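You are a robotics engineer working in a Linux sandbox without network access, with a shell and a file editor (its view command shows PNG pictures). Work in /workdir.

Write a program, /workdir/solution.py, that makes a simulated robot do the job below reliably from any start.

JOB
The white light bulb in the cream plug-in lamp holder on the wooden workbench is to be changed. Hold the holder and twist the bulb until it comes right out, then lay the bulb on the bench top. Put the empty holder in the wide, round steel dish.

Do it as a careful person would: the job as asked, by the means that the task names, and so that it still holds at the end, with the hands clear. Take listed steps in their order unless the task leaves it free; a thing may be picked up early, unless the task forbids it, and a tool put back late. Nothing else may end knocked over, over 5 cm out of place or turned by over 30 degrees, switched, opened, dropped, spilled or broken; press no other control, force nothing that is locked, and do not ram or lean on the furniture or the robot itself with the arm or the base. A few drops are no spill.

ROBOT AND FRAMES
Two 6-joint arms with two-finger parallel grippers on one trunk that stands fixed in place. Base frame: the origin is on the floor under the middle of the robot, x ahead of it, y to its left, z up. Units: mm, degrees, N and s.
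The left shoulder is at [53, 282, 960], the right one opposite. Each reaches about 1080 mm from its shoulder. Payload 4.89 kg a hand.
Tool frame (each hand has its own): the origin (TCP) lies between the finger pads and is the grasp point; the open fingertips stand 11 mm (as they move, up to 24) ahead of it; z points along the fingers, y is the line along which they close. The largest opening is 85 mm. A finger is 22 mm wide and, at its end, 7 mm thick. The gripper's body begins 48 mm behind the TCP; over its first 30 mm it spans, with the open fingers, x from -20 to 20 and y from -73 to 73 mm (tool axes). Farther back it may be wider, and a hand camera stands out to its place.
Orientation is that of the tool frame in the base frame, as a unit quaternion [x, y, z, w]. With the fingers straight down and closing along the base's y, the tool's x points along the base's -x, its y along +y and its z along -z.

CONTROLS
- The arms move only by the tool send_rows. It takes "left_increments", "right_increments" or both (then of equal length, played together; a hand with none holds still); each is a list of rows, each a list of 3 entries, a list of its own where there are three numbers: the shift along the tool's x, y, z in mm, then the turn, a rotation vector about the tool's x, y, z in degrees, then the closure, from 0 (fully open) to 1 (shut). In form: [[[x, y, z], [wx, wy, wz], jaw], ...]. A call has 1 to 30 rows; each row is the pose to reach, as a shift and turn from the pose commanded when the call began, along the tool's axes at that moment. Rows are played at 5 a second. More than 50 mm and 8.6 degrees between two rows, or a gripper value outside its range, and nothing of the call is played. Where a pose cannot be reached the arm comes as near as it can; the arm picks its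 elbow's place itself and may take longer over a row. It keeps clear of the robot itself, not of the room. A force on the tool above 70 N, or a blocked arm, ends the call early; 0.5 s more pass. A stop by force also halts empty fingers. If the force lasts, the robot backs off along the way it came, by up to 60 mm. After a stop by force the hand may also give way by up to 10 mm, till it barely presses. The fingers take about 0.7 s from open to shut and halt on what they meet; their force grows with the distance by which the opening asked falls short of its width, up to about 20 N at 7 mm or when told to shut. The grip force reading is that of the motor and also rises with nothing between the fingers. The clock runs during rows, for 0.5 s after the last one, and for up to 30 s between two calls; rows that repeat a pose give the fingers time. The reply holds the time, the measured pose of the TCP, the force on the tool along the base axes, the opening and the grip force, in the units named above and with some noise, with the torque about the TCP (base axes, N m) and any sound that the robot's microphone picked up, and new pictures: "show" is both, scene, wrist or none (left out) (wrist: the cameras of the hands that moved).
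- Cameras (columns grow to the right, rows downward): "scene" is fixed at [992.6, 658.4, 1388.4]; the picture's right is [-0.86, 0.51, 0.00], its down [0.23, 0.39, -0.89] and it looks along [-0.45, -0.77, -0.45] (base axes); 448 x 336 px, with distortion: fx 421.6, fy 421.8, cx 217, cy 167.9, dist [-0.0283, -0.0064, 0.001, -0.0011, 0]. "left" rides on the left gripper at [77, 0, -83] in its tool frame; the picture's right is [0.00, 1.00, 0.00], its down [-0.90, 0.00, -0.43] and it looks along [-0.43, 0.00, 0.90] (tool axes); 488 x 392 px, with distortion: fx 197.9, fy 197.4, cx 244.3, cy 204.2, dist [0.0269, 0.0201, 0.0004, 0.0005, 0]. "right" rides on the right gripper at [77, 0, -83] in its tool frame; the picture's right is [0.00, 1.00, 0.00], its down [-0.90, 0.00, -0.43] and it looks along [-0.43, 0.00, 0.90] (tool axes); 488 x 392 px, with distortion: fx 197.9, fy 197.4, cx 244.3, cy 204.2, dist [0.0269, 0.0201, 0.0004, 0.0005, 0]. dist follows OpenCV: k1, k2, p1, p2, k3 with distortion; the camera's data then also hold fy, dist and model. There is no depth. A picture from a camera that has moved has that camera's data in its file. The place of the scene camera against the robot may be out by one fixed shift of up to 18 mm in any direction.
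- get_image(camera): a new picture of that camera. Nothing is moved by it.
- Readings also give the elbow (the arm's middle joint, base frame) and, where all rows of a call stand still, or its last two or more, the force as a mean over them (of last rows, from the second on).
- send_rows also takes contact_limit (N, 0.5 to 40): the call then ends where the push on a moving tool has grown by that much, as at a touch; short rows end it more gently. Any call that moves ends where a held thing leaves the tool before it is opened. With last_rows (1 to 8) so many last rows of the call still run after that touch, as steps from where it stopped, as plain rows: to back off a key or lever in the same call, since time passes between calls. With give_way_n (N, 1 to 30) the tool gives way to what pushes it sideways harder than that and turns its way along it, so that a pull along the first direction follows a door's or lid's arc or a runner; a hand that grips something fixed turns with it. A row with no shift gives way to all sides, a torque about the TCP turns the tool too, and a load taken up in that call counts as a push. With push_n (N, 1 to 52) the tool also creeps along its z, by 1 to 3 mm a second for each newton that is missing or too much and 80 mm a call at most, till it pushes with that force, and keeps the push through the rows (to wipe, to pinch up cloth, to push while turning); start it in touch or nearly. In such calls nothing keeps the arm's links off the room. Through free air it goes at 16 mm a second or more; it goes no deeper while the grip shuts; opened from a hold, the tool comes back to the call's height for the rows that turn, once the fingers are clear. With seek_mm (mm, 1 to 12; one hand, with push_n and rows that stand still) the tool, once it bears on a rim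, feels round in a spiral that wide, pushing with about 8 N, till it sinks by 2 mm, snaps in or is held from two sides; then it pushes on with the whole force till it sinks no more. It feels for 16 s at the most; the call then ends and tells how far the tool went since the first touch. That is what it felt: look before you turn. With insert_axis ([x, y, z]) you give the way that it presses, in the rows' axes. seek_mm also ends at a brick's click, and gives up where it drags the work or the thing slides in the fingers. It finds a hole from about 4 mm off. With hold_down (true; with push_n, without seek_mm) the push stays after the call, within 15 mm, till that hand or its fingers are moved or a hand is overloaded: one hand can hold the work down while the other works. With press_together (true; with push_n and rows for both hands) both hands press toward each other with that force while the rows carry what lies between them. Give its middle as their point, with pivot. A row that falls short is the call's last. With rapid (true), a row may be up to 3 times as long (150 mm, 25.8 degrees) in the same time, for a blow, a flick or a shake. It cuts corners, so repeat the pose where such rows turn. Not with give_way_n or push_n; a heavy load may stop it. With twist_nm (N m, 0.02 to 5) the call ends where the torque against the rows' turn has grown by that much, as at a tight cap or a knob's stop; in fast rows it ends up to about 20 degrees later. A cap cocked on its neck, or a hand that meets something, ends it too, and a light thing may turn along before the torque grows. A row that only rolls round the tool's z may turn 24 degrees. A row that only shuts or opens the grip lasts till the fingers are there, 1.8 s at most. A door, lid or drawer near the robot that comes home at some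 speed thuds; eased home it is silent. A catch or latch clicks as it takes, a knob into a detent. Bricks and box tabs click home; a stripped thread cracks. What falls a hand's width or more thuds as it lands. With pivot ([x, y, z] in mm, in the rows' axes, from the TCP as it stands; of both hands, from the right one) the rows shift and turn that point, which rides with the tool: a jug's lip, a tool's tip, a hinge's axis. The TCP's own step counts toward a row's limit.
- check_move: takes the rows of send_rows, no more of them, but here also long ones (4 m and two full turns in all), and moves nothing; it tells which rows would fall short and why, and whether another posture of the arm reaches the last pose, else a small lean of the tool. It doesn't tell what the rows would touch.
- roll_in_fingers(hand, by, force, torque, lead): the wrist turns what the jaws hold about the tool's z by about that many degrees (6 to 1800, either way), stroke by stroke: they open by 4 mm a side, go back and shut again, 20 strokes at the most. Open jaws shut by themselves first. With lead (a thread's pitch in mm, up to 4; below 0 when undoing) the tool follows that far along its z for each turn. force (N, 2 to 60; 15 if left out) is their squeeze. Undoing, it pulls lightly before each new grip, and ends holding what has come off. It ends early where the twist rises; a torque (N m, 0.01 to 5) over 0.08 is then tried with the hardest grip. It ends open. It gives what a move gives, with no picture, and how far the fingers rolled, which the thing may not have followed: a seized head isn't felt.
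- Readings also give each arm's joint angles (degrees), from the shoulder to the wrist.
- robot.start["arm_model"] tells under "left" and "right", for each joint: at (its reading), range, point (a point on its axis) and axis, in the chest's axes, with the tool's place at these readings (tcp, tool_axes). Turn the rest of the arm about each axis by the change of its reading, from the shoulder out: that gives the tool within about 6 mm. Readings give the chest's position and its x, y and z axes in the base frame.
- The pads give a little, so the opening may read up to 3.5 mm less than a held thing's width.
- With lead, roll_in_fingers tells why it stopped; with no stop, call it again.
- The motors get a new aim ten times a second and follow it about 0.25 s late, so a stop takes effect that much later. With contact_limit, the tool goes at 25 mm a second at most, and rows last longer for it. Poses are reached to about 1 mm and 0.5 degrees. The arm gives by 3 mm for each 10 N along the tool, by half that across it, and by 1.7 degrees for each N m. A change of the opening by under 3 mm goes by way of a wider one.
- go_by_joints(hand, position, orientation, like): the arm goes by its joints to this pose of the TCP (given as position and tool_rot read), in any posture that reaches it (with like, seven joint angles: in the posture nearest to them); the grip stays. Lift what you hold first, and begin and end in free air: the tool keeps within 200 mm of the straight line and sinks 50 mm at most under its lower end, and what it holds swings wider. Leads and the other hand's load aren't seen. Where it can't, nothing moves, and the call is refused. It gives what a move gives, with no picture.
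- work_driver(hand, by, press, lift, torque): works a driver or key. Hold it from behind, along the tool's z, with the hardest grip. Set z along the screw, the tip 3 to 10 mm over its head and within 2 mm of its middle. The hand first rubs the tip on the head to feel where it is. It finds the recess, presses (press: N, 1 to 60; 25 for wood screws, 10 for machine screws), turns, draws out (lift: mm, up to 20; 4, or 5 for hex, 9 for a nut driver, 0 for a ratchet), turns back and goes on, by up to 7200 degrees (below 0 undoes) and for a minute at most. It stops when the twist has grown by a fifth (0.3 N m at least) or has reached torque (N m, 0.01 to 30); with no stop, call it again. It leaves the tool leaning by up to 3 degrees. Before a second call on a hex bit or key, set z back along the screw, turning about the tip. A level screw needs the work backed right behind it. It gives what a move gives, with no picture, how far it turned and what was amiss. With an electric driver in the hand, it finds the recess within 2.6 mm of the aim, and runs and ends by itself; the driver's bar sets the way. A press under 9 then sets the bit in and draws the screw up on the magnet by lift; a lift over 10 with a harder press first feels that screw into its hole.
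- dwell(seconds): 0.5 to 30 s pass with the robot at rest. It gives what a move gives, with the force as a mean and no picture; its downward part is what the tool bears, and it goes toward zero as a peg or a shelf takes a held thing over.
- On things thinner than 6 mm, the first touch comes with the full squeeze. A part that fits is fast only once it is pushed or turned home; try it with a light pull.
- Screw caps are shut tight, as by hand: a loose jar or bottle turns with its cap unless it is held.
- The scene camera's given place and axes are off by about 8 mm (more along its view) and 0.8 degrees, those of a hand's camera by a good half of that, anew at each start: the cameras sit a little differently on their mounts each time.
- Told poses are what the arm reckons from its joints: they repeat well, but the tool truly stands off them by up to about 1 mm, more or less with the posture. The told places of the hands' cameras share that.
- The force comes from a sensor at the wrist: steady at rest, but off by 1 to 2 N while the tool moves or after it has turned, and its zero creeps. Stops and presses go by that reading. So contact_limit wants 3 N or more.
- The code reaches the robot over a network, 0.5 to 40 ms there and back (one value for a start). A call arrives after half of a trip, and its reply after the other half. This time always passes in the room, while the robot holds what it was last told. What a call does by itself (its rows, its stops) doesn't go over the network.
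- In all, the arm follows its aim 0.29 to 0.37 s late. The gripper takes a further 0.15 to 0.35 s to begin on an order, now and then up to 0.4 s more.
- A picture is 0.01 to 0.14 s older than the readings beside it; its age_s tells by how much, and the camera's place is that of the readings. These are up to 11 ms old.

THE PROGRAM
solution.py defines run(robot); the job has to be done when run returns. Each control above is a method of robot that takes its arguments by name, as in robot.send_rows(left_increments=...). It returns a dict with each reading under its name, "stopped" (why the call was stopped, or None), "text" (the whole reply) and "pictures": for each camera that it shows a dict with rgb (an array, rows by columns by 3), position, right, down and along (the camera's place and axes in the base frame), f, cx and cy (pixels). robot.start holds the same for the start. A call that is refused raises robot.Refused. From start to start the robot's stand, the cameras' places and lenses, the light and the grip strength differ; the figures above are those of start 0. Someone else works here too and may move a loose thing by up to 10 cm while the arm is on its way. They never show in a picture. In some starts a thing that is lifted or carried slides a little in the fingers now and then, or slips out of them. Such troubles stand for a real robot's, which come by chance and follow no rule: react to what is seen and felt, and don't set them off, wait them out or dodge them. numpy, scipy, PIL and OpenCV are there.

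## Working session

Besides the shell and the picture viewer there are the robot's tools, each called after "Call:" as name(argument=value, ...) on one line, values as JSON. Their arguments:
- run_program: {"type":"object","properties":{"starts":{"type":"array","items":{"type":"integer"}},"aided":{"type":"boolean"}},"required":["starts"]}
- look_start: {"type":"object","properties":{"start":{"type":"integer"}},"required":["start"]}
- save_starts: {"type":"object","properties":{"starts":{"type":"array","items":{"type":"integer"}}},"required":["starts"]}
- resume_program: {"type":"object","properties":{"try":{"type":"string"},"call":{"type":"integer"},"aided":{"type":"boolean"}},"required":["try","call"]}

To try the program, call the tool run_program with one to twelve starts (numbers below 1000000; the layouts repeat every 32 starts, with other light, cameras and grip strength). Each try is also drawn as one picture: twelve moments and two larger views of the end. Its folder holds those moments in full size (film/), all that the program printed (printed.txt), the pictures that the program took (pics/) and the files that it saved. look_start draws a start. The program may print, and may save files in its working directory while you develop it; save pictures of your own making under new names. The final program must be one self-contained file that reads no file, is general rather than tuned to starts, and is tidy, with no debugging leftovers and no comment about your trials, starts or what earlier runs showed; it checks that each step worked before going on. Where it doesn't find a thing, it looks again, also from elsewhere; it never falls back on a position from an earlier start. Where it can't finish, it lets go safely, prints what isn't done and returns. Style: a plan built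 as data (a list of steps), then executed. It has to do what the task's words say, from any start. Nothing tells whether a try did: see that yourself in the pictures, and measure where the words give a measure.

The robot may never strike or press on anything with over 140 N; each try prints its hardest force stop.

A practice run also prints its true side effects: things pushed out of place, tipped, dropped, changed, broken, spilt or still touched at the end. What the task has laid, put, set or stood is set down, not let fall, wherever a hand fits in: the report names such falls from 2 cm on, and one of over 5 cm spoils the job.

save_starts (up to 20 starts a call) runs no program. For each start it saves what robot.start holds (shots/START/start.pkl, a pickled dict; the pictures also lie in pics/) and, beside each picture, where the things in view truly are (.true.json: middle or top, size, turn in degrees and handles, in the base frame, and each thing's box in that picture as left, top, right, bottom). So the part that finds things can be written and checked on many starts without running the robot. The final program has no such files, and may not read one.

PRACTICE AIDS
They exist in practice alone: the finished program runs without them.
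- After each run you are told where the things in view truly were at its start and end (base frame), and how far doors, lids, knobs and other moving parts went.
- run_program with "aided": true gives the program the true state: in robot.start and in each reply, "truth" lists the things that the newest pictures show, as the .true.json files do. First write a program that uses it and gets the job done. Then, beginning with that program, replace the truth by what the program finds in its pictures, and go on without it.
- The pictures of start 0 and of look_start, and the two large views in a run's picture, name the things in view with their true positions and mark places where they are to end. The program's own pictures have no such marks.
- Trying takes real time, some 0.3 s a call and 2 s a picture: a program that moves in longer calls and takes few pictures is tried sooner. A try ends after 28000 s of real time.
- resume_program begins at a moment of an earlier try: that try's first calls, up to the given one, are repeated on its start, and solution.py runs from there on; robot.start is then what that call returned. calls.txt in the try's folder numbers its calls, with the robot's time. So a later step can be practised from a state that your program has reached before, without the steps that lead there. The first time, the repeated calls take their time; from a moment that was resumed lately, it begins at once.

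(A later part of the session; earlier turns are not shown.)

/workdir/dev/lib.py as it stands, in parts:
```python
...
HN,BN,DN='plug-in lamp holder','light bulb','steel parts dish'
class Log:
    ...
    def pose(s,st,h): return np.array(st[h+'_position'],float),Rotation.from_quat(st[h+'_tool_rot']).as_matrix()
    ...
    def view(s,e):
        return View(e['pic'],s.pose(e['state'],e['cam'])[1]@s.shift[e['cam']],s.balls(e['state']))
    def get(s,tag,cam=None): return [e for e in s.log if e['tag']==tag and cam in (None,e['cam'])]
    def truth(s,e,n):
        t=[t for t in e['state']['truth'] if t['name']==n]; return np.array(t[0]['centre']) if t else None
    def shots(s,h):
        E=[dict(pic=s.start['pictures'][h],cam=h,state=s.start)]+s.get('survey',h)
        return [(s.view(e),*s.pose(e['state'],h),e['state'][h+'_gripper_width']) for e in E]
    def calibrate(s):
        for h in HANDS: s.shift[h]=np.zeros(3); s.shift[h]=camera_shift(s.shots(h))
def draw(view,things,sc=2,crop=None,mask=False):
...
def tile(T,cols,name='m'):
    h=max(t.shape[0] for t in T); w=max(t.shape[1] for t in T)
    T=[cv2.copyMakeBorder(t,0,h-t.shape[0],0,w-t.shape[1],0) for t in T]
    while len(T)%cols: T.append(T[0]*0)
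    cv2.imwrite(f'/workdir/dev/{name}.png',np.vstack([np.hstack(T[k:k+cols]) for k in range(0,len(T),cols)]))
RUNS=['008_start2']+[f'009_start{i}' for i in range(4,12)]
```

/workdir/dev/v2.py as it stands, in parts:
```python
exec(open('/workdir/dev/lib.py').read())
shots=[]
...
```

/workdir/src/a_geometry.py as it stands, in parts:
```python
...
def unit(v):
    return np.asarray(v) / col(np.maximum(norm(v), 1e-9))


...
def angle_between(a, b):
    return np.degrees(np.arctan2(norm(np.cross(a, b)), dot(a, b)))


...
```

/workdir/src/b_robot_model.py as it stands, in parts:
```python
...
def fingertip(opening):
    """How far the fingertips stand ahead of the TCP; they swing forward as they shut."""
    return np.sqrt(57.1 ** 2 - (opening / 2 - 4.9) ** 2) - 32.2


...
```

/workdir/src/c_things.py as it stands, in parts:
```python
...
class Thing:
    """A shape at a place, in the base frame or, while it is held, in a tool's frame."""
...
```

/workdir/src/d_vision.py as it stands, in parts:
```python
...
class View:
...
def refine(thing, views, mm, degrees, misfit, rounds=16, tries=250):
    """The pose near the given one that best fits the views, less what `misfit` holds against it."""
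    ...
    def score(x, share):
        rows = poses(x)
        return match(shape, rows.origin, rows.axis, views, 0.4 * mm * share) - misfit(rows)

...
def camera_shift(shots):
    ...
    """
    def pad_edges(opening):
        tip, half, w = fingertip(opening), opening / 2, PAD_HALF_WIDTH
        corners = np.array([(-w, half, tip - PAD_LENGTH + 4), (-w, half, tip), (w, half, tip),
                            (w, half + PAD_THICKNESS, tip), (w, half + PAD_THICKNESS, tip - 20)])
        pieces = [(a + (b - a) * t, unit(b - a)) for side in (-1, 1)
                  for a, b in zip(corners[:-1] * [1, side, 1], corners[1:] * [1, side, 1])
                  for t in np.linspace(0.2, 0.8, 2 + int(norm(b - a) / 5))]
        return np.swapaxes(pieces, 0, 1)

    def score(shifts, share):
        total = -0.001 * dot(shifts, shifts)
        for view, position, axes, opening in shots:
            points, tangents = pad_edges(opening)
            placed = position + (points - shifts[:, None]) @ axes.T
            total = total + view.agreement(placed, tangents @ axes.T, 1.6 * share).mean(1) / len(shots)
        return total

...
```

View /workdir/dev/m.png

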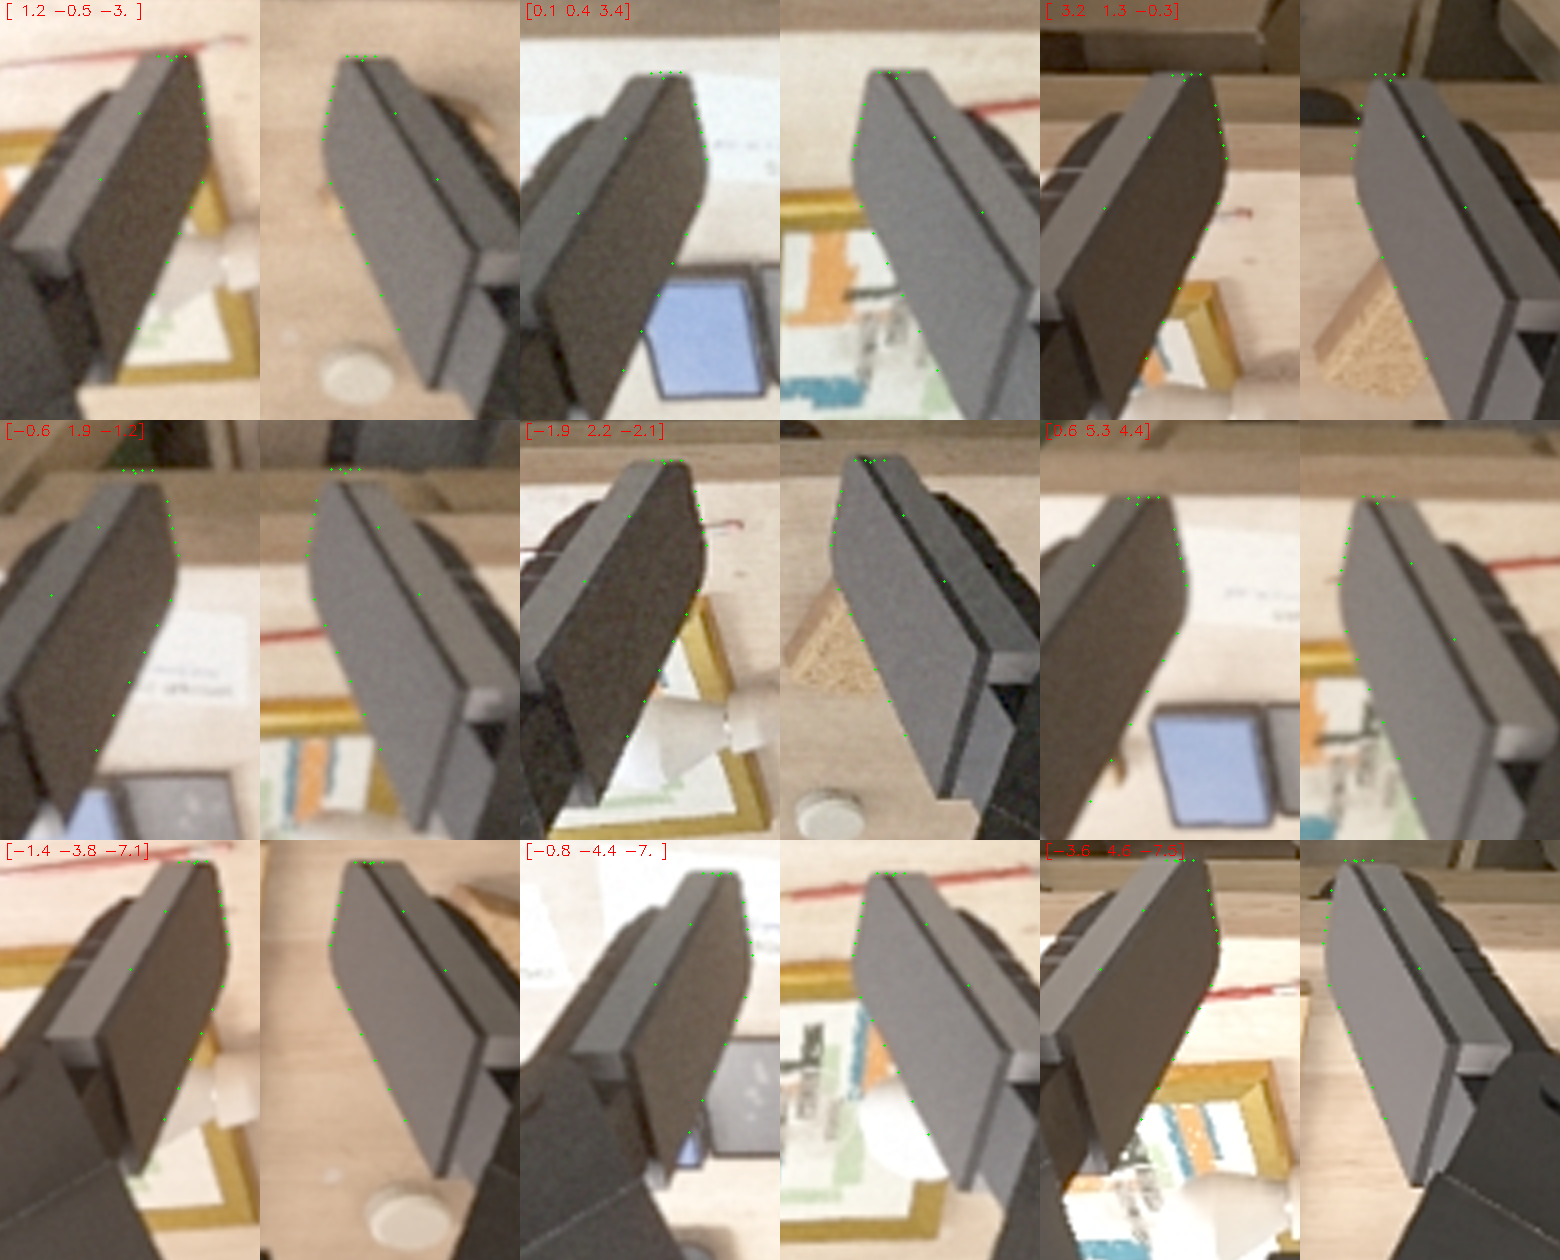

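```bash
cd /workdir && python3 - <<'E'
s=open('src/d_vision.py').read()
a=s.index("    def pad_edges(opening):"); b=s.index("    def score(shifts, share):")
s=s[:a]+'''    def pad_edges(opening):
        tip, half = fingertip(opening), opening / 2
        lines = np.array([[(-9, half, tip - 30), (-9, half, tip - 6)],
                          [(-5, half, tip - 0.9), (5, half, tip - 0.9)],
                          [(10, half + 1.5, tip - 0.3), (10, half + 5.5, tip - 0.3)]])
        pieces = [(a + (b - a) * t, unit(b - a)) for side in (-1, 1) for a, b in lines * [1, side, 1]
                  for t in np.linspace(0, 1, 5)]
        return np.swapaxes(pieces, 0, 1)

'''+s[b:]
open('src/d_vision.py','w').write(s)
s=open('dev/lib.py').read()
s=s.replace("E=[dict(pic=s.start['pictures'][h],cam=h,state=s.start)]+s.get('survey',h)","E=s.get('survey',h)")
open('dev/lib.py','w').write(s)
E
cat > dev/v3.py <<'E'
exec(open('/workdir/dev/lib.py').read())
T=[];E={}
for r in RUNS:
    L=Log(r)
    for cal in (0,1):
        if cal: L.calibrate()
        out=[]
        for tag,cam in (('pregrasp','left'),('pregrasp2','left'),('gripped','left'),('work','left'),('aim','right'),('aim2','right')):
            es=L.get(tag,cam)
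            if not es: continue
            e=es[0]; H,B=L.truth(e,HN),L.truth(e,BN); a=unit(B-H)
            t0=Thing(LAMP,H+40*a,a); v=L.view(e); t=refine(t0,[v],3,3,lambda r:0*r.origin[:,0])
            R=L.pose(e['state'],cam)[1]; d=R.T@(t.origin-t0.origin); g=R.T@(t.at(55)-t0.at(55)); E.setdefault((tag,cal),[]).append([*d,*g,angle_between(t.axis,a),t.match*10])
            if cal and tag in('pregrasp','gripped','aim2') and len(T)<6: T.append(draw(v,[t],1.35,mask=tag=='gripped'))
for k,v in sorted(E.items()): print(k,'mean',np.mean(v,0),'std',np.std(v,0))
tile(T,3)
E
time python3 dev/v3.py
```

```text
('aim', 0) mean [ 1.2  0.4  3.5 -1.6  0.9  3.6  3.1  4.7] std [3.8 3.3 5.7 4.  3.6 5.7 1.7 0.4]
('aim', 1) mean [2.8 1.6 2.7 0.3 1.5 2.8 2.8 4.8] std [1.7 1.4 5.1 2.8 1.3 5.2 1.4 0.4]
('aim2', 0) mean [ 1.8 -0.5 -2.3  1.9 -0.6 -2.3  0.6  5.6] std [3.8 2.8 4.2 3.8 2.6 4.2 0.2 0.3]
('aim2', 1) mean [ 2.3  0.8 -0.4  2.4  0.6 -0.4  0.6  5.6] std [1.2 1.3 0.6 1.2 1.1 0.6 0.3 0.3]
('gripped', 0) mean [ 2.5 -0.9  1.6  2.5 -1.   0.6  1.2  5.2] std [3.  2.4 3.3 3.  2.3 3.2 0.4 0.2]
('gripped', 1) mean [ 2.5  0.3 -0.5  2.5  0.2 -1.5  1.2  5.1] std [0.5 0.7 0.8 0.5 1.1 1.  0.4 0.3]
('pregrasp', 0) mean [ 3.1 -1.1  3.9  3.  -1.6  5.2  1.7  5.1] std [3.2 2.2 3.1 3.2 2.2 3.6 1.2 0.1]
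('pregrasp', 1) mean [ 3.   0.1  1.8  3.  -0.4  3.   1.7  5.1] std [0.9 1.1 0.9 0.8 1.2 1.1 1.2 0.1]
('pregrasp2', 0) mean [ 2.3 -0.9  2.8  2.3 -1.4  1.4  1.6  5. ] std [3.1 2.3 3.3 3.1 2.3 3.3 0.5 0.1]
('pregrasp2', 1) mean [ 2.3  0.3  0.7  2.2 -0.2 -0.7  1.6  5. ] std [0.6 0.8 1.6 0.6 1.  2.  0.5 0.1]
('work', 0) mean [ 2.  -0.5  2.4  2.  -0.6  1.4  1.2  5.1] std [3.5 2.2 3.  3.4 2.5 3.2 0.4 0.3]
('work', 1) mean [ 2.3 -0.1  0.4  2.3 -0.2 -0.7  1.2  5.2] std [0.5 0.7 1.1 0.4 0.9 1.3 0.4 0.2]
real	0m23.237s
user	0m33.215s
sys	0m2.421s
```

View /workdir/dev/m.png

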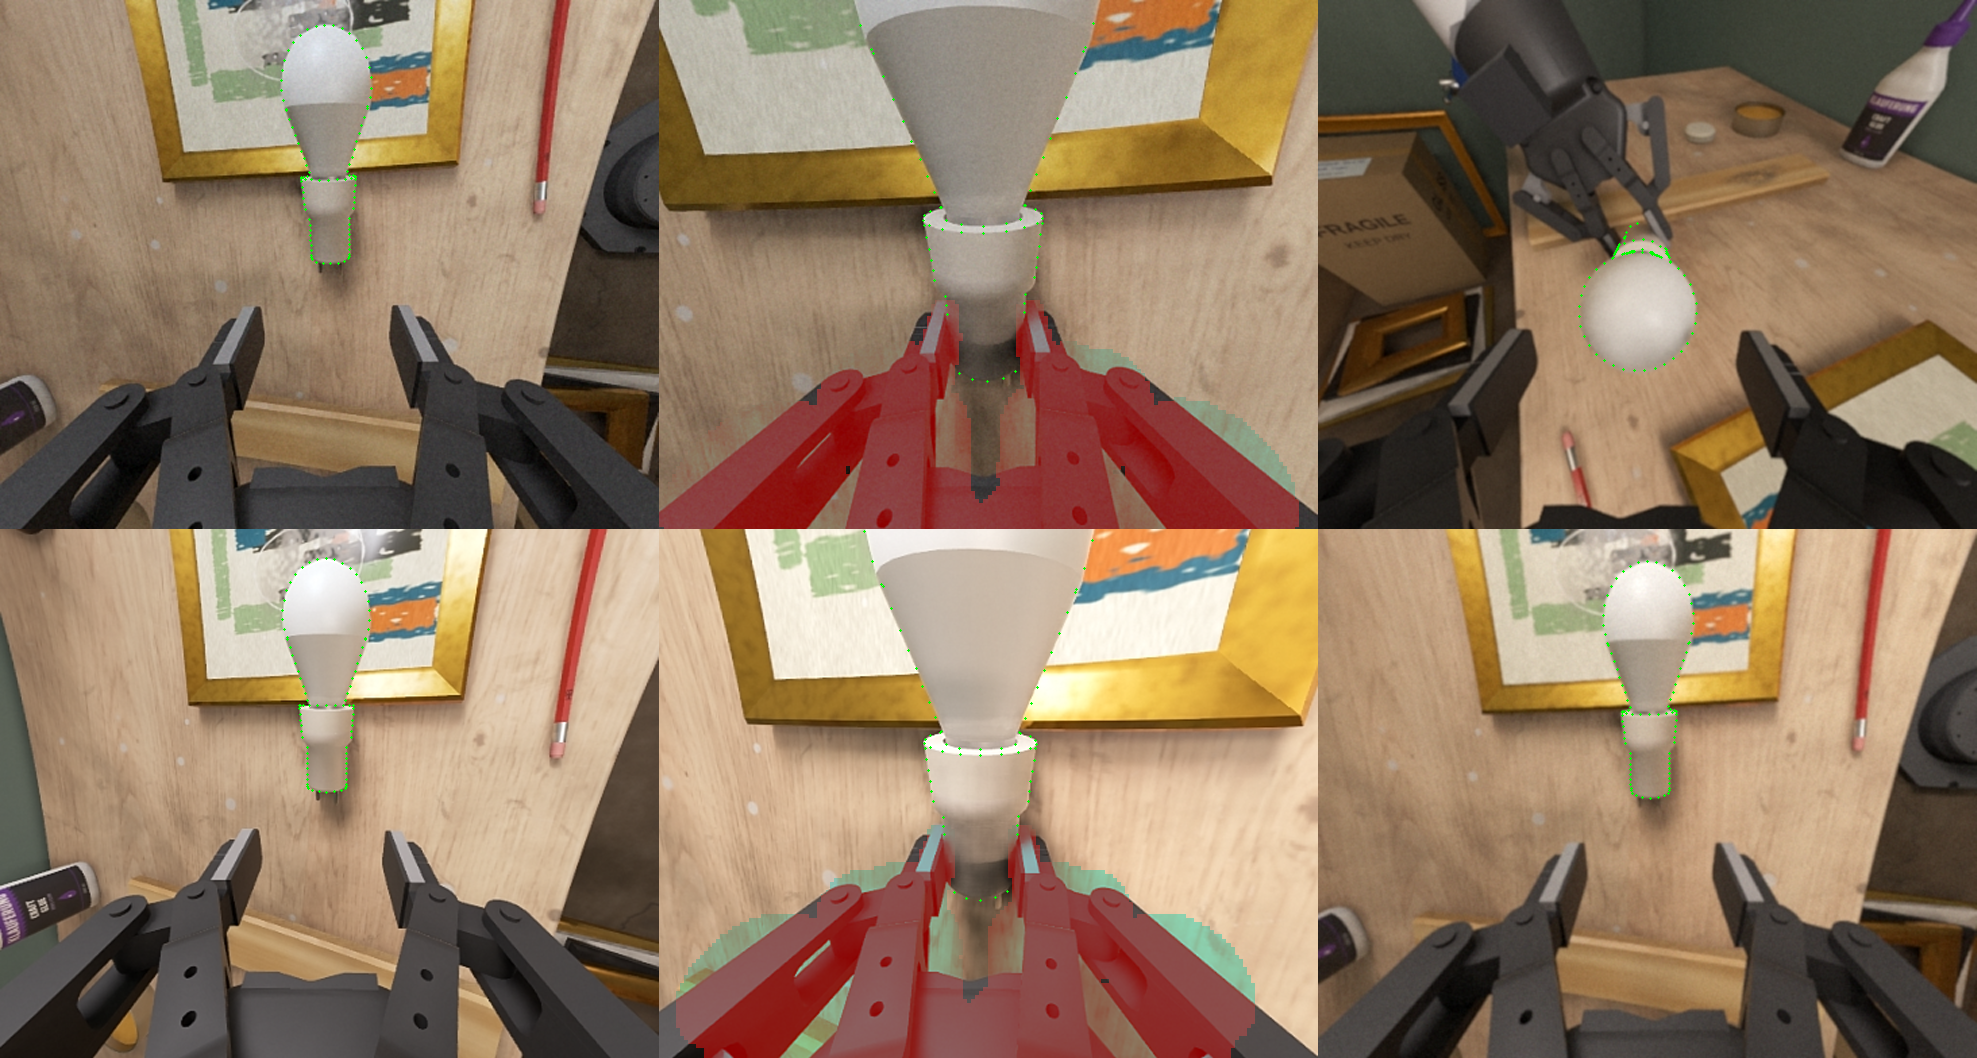

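```bash
cd /workdir && ls -la . src dev runs | head -100 && cat src/a_geometry.py src/b_robot_model.py
```

```text
.:
total 44
drwxr-xr-x  8 agent agent 4096 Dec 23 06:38 .
drwxr-xr-x 22 root  root  4096 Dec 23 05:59 ..
drwxr-xr-x  2 agent agent 4096 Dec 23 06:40 dev
drwxr-xr-x  2 agent agent 4096 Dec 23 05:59 pics
drwxr-xr-x 16 agent agent 4096 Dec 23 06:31 runs
drwxr-xr-x 36 agent agent 4096 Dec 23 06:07 shots
-rw-r--r--  1 agent agent 8903 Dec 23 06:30 solution.py
drwxr-xr-x  2 agent agent 4096 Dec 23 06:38 src
drwxr-xr-x  3 agent agent 4096 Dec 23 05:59 start0

dev:
total 17652
drwxr-xr-x 2 agent agent    4096 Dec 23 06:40 .
drwxr-xr-x 8 agent agent    4096 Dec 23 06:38 ..
-rw-r--r-- 1 agent agent    1326 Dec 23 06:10 base.py
-rw-r--r-- 1 agent agent     535 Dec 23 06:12 cam.py
-rw-r--r-- 1 agent agent     833 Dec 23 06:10 e1.py
-rw-r--r-- 1 agent agent    1667 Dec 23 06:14 e2.py
-rw-r--r-- 1 agent agent     577 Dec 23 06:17 e3.py
-rw-r--r-- 1 agent agent     846 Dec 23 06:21 e4.py
-rw-r--r-- 1 agent agent    4992 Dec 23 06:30 e5.py
-rw-r--r-- 1 agent agent    1611 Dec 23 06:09 k1.py
-rw-r--r-- 1 agent agent    2585 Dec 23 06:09 kin.py
-rw-r--r-- 1 agent agent    2650 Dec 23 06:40 lib.py
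-rw-r--r-- 1 agent agent     611 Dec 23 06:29 lm.py
-rw-r--r-- 1 agent agent 2879670 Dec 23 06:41 m.png
-rw-r--r-- 1 agent agent  946348 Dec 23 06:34 m1.png
-rw-r--r-- 1 agent agent     423 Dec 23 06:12 mont.py
-rw-r--r-- 1 agent agent     753 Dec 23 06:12 p1.py
-rw-r--r-- 1 agent agent     779 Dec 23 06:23 p2.py
-rw-r--r-- 1 agent agent    1143 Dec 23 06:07 sheet.py
-rw-r--r-- 1 agent agent 3023402 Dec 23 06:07 sheet0.png
-rw-r--r-- 1 agent agent 3085594 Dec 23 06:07 sheet1.png
-rw-r--r-- 1 agent agent 3042881 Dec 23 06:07 sheet2.png
-rw-r--r-- 1 agent agent 3053997 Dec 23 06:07 sheet3.png
-rw-r--r-- 1 agent agent     963 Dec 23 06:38 v1.py
-rw-r--r-- 1 agent agent    2078 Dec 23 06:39 v2.py
-rw-r--r-- 1 agent agent     887 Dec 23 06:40 v3.py
-rw-r--r-- 1 agent agent 1937065 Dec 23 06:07 z.png
-rw-r--r-- 1 agent agent     724 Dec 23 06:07 z.py

runs:
total 64
drwxr-xr-x 16 agent agent 4096 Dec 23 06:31 .
drwxr-xr-x  8 agent agent 4096 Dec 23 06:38 ..
drwxr-xr-x  3 agent agent 4096 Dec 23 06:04 002_start1
drwxr-xr-x  4 agent agent 4096 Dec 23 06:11 004_start0
drwxr-xr-x  4 agent agent 4096 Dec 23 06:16 005_start1
drwxr-xr-x  4 agent agent 4096 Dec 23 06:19 006_start1
drwxr-xr-x  4 agent agent 4096 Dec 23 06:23 007_start3
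drwxr-xr-x  4 agent agent 4096 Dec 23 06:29 008_start2
drwxr-xr-x  4 agent agent 4096 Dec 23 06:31 009_start10
drwxr-xr-x  4 agent agent 4096 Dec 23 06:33 009_start11
drwxr-xr-x  4 agent agent 4096 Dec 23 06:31 009_start4
drwxr-xr-x  4 agent agent 4096 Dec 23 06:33 009_start5
drwxr-xr-x  4 agent agent 4096 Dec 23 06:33 009_start6
drwxr-xr-x  4 agent agent 4096 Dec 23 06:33 009_start7
drwxr-xr-x  4 agent agent 4096 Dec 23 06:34 009_start8
drwxr-xr-x  4 agent agent 4096 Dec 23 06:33 009_start9

src:
total 36
drwxr-xr-x 2 agent agent  4096 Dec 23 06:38 .
drwxr-xr-x 8 agent agent  4096 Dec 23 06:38 ..
-rw-r--r-- 1 agent agent  1882 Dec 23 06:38 a_geometry.py
-rw-r--r-- 1 agent agent  5174 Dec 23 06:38 b_robot_model.py
-rw-r--r-- 1 agent agent  2968 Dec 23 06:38 c_things.py
-rw-r--r-- 1 agent agent 11655 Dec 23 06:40 d_vision.py
from dataclasses import dataclass
from itertools import product
from typing import Callable

import cv2
import numpy as np
from scipy import ndimage
from scipy.spatial.transform import Rotation

HANDS = ("left", "right")
UP = np.array([0.0, 0.0, 1.0])


class Trouble(Exception):
    """A step did not work out; the plan looks again and goes on from what it finds."""


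# ---------------------------------------------------------------- geometry
# All helpers take single vectors or stacks of them. A pose is (position, 3 x 3 axes).

def norm(v):
    return np.linalg.norm(v, axis=-1)


def dot(a, b):
    return np.sum(a * b, axis=-1)


def col(x):
    return np.asarray(x)[..., None]


def unit(v):
    return np.asarray(v) / col(np.maximum(norm(v), 1e-9))


def flat(v, axis=UP):
    """The part of v that is square to the axis."""
    return v - axis * col(dot(v, axis))


def turn(axis, degrees):
    return Rotation.from_rotvec(axis * col(degrees), degrees=True).as_matrix()


def apply(axes, v):
    return (axes @ col(v))[..., 0]


def inverse(axes):
    return np.swapaxes(axes, -1, -2)


def angle_about(axis, a, b):
    return np.degrees(np.arctan2(dot(axis, np.cross(a, b)), dot(flat(a, axis), b)))


def angle_between(a, b):
    return np.degrees(np.arctan2(norm(np.cross(a, b)), dot(a, b)))


def heading(azimuth, elevation=0.0):
    a, e = np.broadcast_arrays(np.radians(azimuth), np.radians(elevation))
    return np.stack([np.cos(a) * np.cos(e), np.sin(a) * np.cos(e), np.sin(e)], -1)


def frame(z, x):
    """Axes with this z, and with x as near to the given one as can be."""
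    z = unit(z)
    z, x = np.broadcast_arrays(z, unit(flat(x, z)))
    return np.stack([x, np.cross(z, x), z], -1)


def grid(*values):
    """Every combination of the values, as one array for each."""
    return [g.ravel().astype(float) for g in np.meshgrid(*values, indexing="ij")]


# ---------------------------------------------------------------- the robot's shape

FULL_OPENING = 85.0
PAD_LENGTH, PAD_HALF_WIDTH, PAD_THICKNESS = 37.5, 11.0, 7.0


def fingertip(opening):
    """How far the fingertips stand ahead of the TCP; they swing forward as they shut."""
    return np.sqrt(57.1 ** 2 - (opening / 2 - 4.9) ** 2) - 32.2


def hand_balls(opening):
    """The hand as balls (x, y, z, radius) in the tool frame."""
    tip, half = fingertip(opening), opening / 2
    balls = [(82, 0, -95, 22), (-42, 0, -98, 24), (0, 0, -115, 40), (0, 0, -150, 40), (0, 0, -190, 42)]
    for side in (-1, 1):
        balls += [(x, side * (half + 3.5), tip - z, 4.5) for x in (-7, 0, 7) for z in range(4, 37, 8)]
        for x in (-7, 7):
            balls += [(x, side * (half + 11), tip - 46, 12), (x, side * (half + 21), tip - 48, 11),
                      (x, side * (half / 2 + 9), tip - 63, 12), (x, side * (half / 2 + 44), tip - 68, 12),
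                      (x, side * 58, -76, 13)]
        balls.append((0, side * 18, -70, 24))
    return np.array(balls, float)


class Arm:
    """Kinematics of one six-joint arm in its working posture: elbow up, wrist not flipped."""

    JOINTS = [0, 1, 3, 4, 5, 6]

    def __init__(self, model, chest):
        self.q0 = np.array(model["at"])[self.JOINTS]
        self.limits = np.array(model["range"])[self.JOINTS]
        self.points = np.array(model["point"])[self.JOINTS] + chest
        self.axes = unit(np.array(model["axis"])[self.JOINTS])
        self.tcp = np.array(model["tcp"]) + chest
        self.tool = frame(model["tool_axes"][2], np.array(model["tool_axes"][0]))
        self.wrist = self.points[5] - flat(self.points[5] - self.points[4], self.axes[4])
        self.base = self.points[0]

    def forward(self, q):
        """The tool's pose and the arm's links as balls, for rows of joint angles."""
        axes, shift, joints = np.eye(3), np.zeros((len(q), 3)), []
        marks = [*self.points[:5], self.wrist]
        for point, mark, axis, angle in zip(self.points, marks, self.axes, (q - self.q0).T):
            joints.append(apply(axes, mark) + shift)
            step = turn(axis, angle)
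            shift, axes = shift + apply(axes, point - apply(step, point)), axes @ step
        elbow, first, second, third = joints[2:]
        links = [(elbow + (first - elbow) * t, 45) for t in np.linspace(0.2, 0.85, 5)]
        links += [(elbow, 70), (first, 58), ((first + second) / 2, 44), (second, 60),
                  ((second + third) / 2, 44), (third, 55)]
        balls = np.stack([np.column_stack([c, np.full(len(q), r)]) for c, r in links], 1)
        return apply(axes, self.tcp) + shift, axes @ self.tool, balls

    def solve(self, position, axes):
        """Joint angles for rows of poses, and the degrees to spare (below 0: out of reach)."""
        P, A, n = self.points, self.axes, self.axes[1]
        moved = axes @ self.tool.T
        wrist = position + apply(moved, self.wrist - self.tcp) - P[0]
        offset = dot(self.wrist - P[0], n) / np.maximum(norm(flat(wrist)), 1.0)
        side = np.sign(angle_about(A[0], self.wrist - P[0], n))
        swing = angle_about(A[0], n, wrist) + side * np.degrees(np.arccos(np.clip(offset, -1, 1)))
        back = turn(A[0], -swing)
        last = apply(back @ moved, A[5])
        fifth = unit(np.cross(n, last)) * np.sign(dot(np.cross(n, A[5]), A[4]))
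        total = angle_about(n, A[4], fifth)
        pitched = turn(n, total)
        goal = flat(apply(back, wrist) + P[0] - apply(pitched, self.wrist - P[3]) - P[1], n)
        upper, fore = flat(P[2] - P[1], n), flat(P[3] - P[2], n)
        cosine = (dot(goal, goal) - dot(upper, upper) - dot(fore, fore)) / (2 * norm(upper) * norm(fore))
        bend = np.degrees(np.arccos(np.clip(cosine, -1, 1))) - angle_about(n, upper, fore)
        lift = angle_about(n, upper + apply(turn(n, bend), fore), goal)
        yaw = angle_about(A[4], A[5], apply(inverse(pitched), last))
        rest = inverse(pitched @ turn(A[4], yaw)) @ back @ moved
        roll = angle_about(A[5], A[4], apply(rest, A[4]))
        q = self.q0 + np.stack([swing, lift, bend * dot(A[2], n), (total - lift - bend) * dot(A[3], n),
                                yaw, roll], -1)
        middle = self.limits.mean(1)
        q = (q - middle + 180) % 360 - 180 + middle
        spare = np.minimum(q - self.limits[:, 0], self.limits[:, 1] - q).min(-1)
        return q, np.minimum(spare - 5, np.minimum(q[..., 2] - 14, 72 - np.abs(q[..., 4] - 90)))

    def body(self, q, opening):
        """Arm and hand as balls in the base frame, for rows of joint angles."""
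        position, axes, links = self.forward(q)
        return np.concatenate([place_balls(hand_balls(opening), position, axes), links], 1)


def place_balls(balls, position, axes):
    centres = position[..., None, :] + balls[:, :3] @ inverse(axes)
    return np.concatenate([centres, np.broadcast_to(balls[:, 3:], (*centres.shape[:-1], 1))], -1)


def gap(a, b):
    """The least distance between two sets of balls."""
    apart = norm(a[..., :, None, :3] - b[..., None, :, :3]) - a[..., :, None, 3] - b[..., None, :, 3]
    return apart.min((-2, -1))
```

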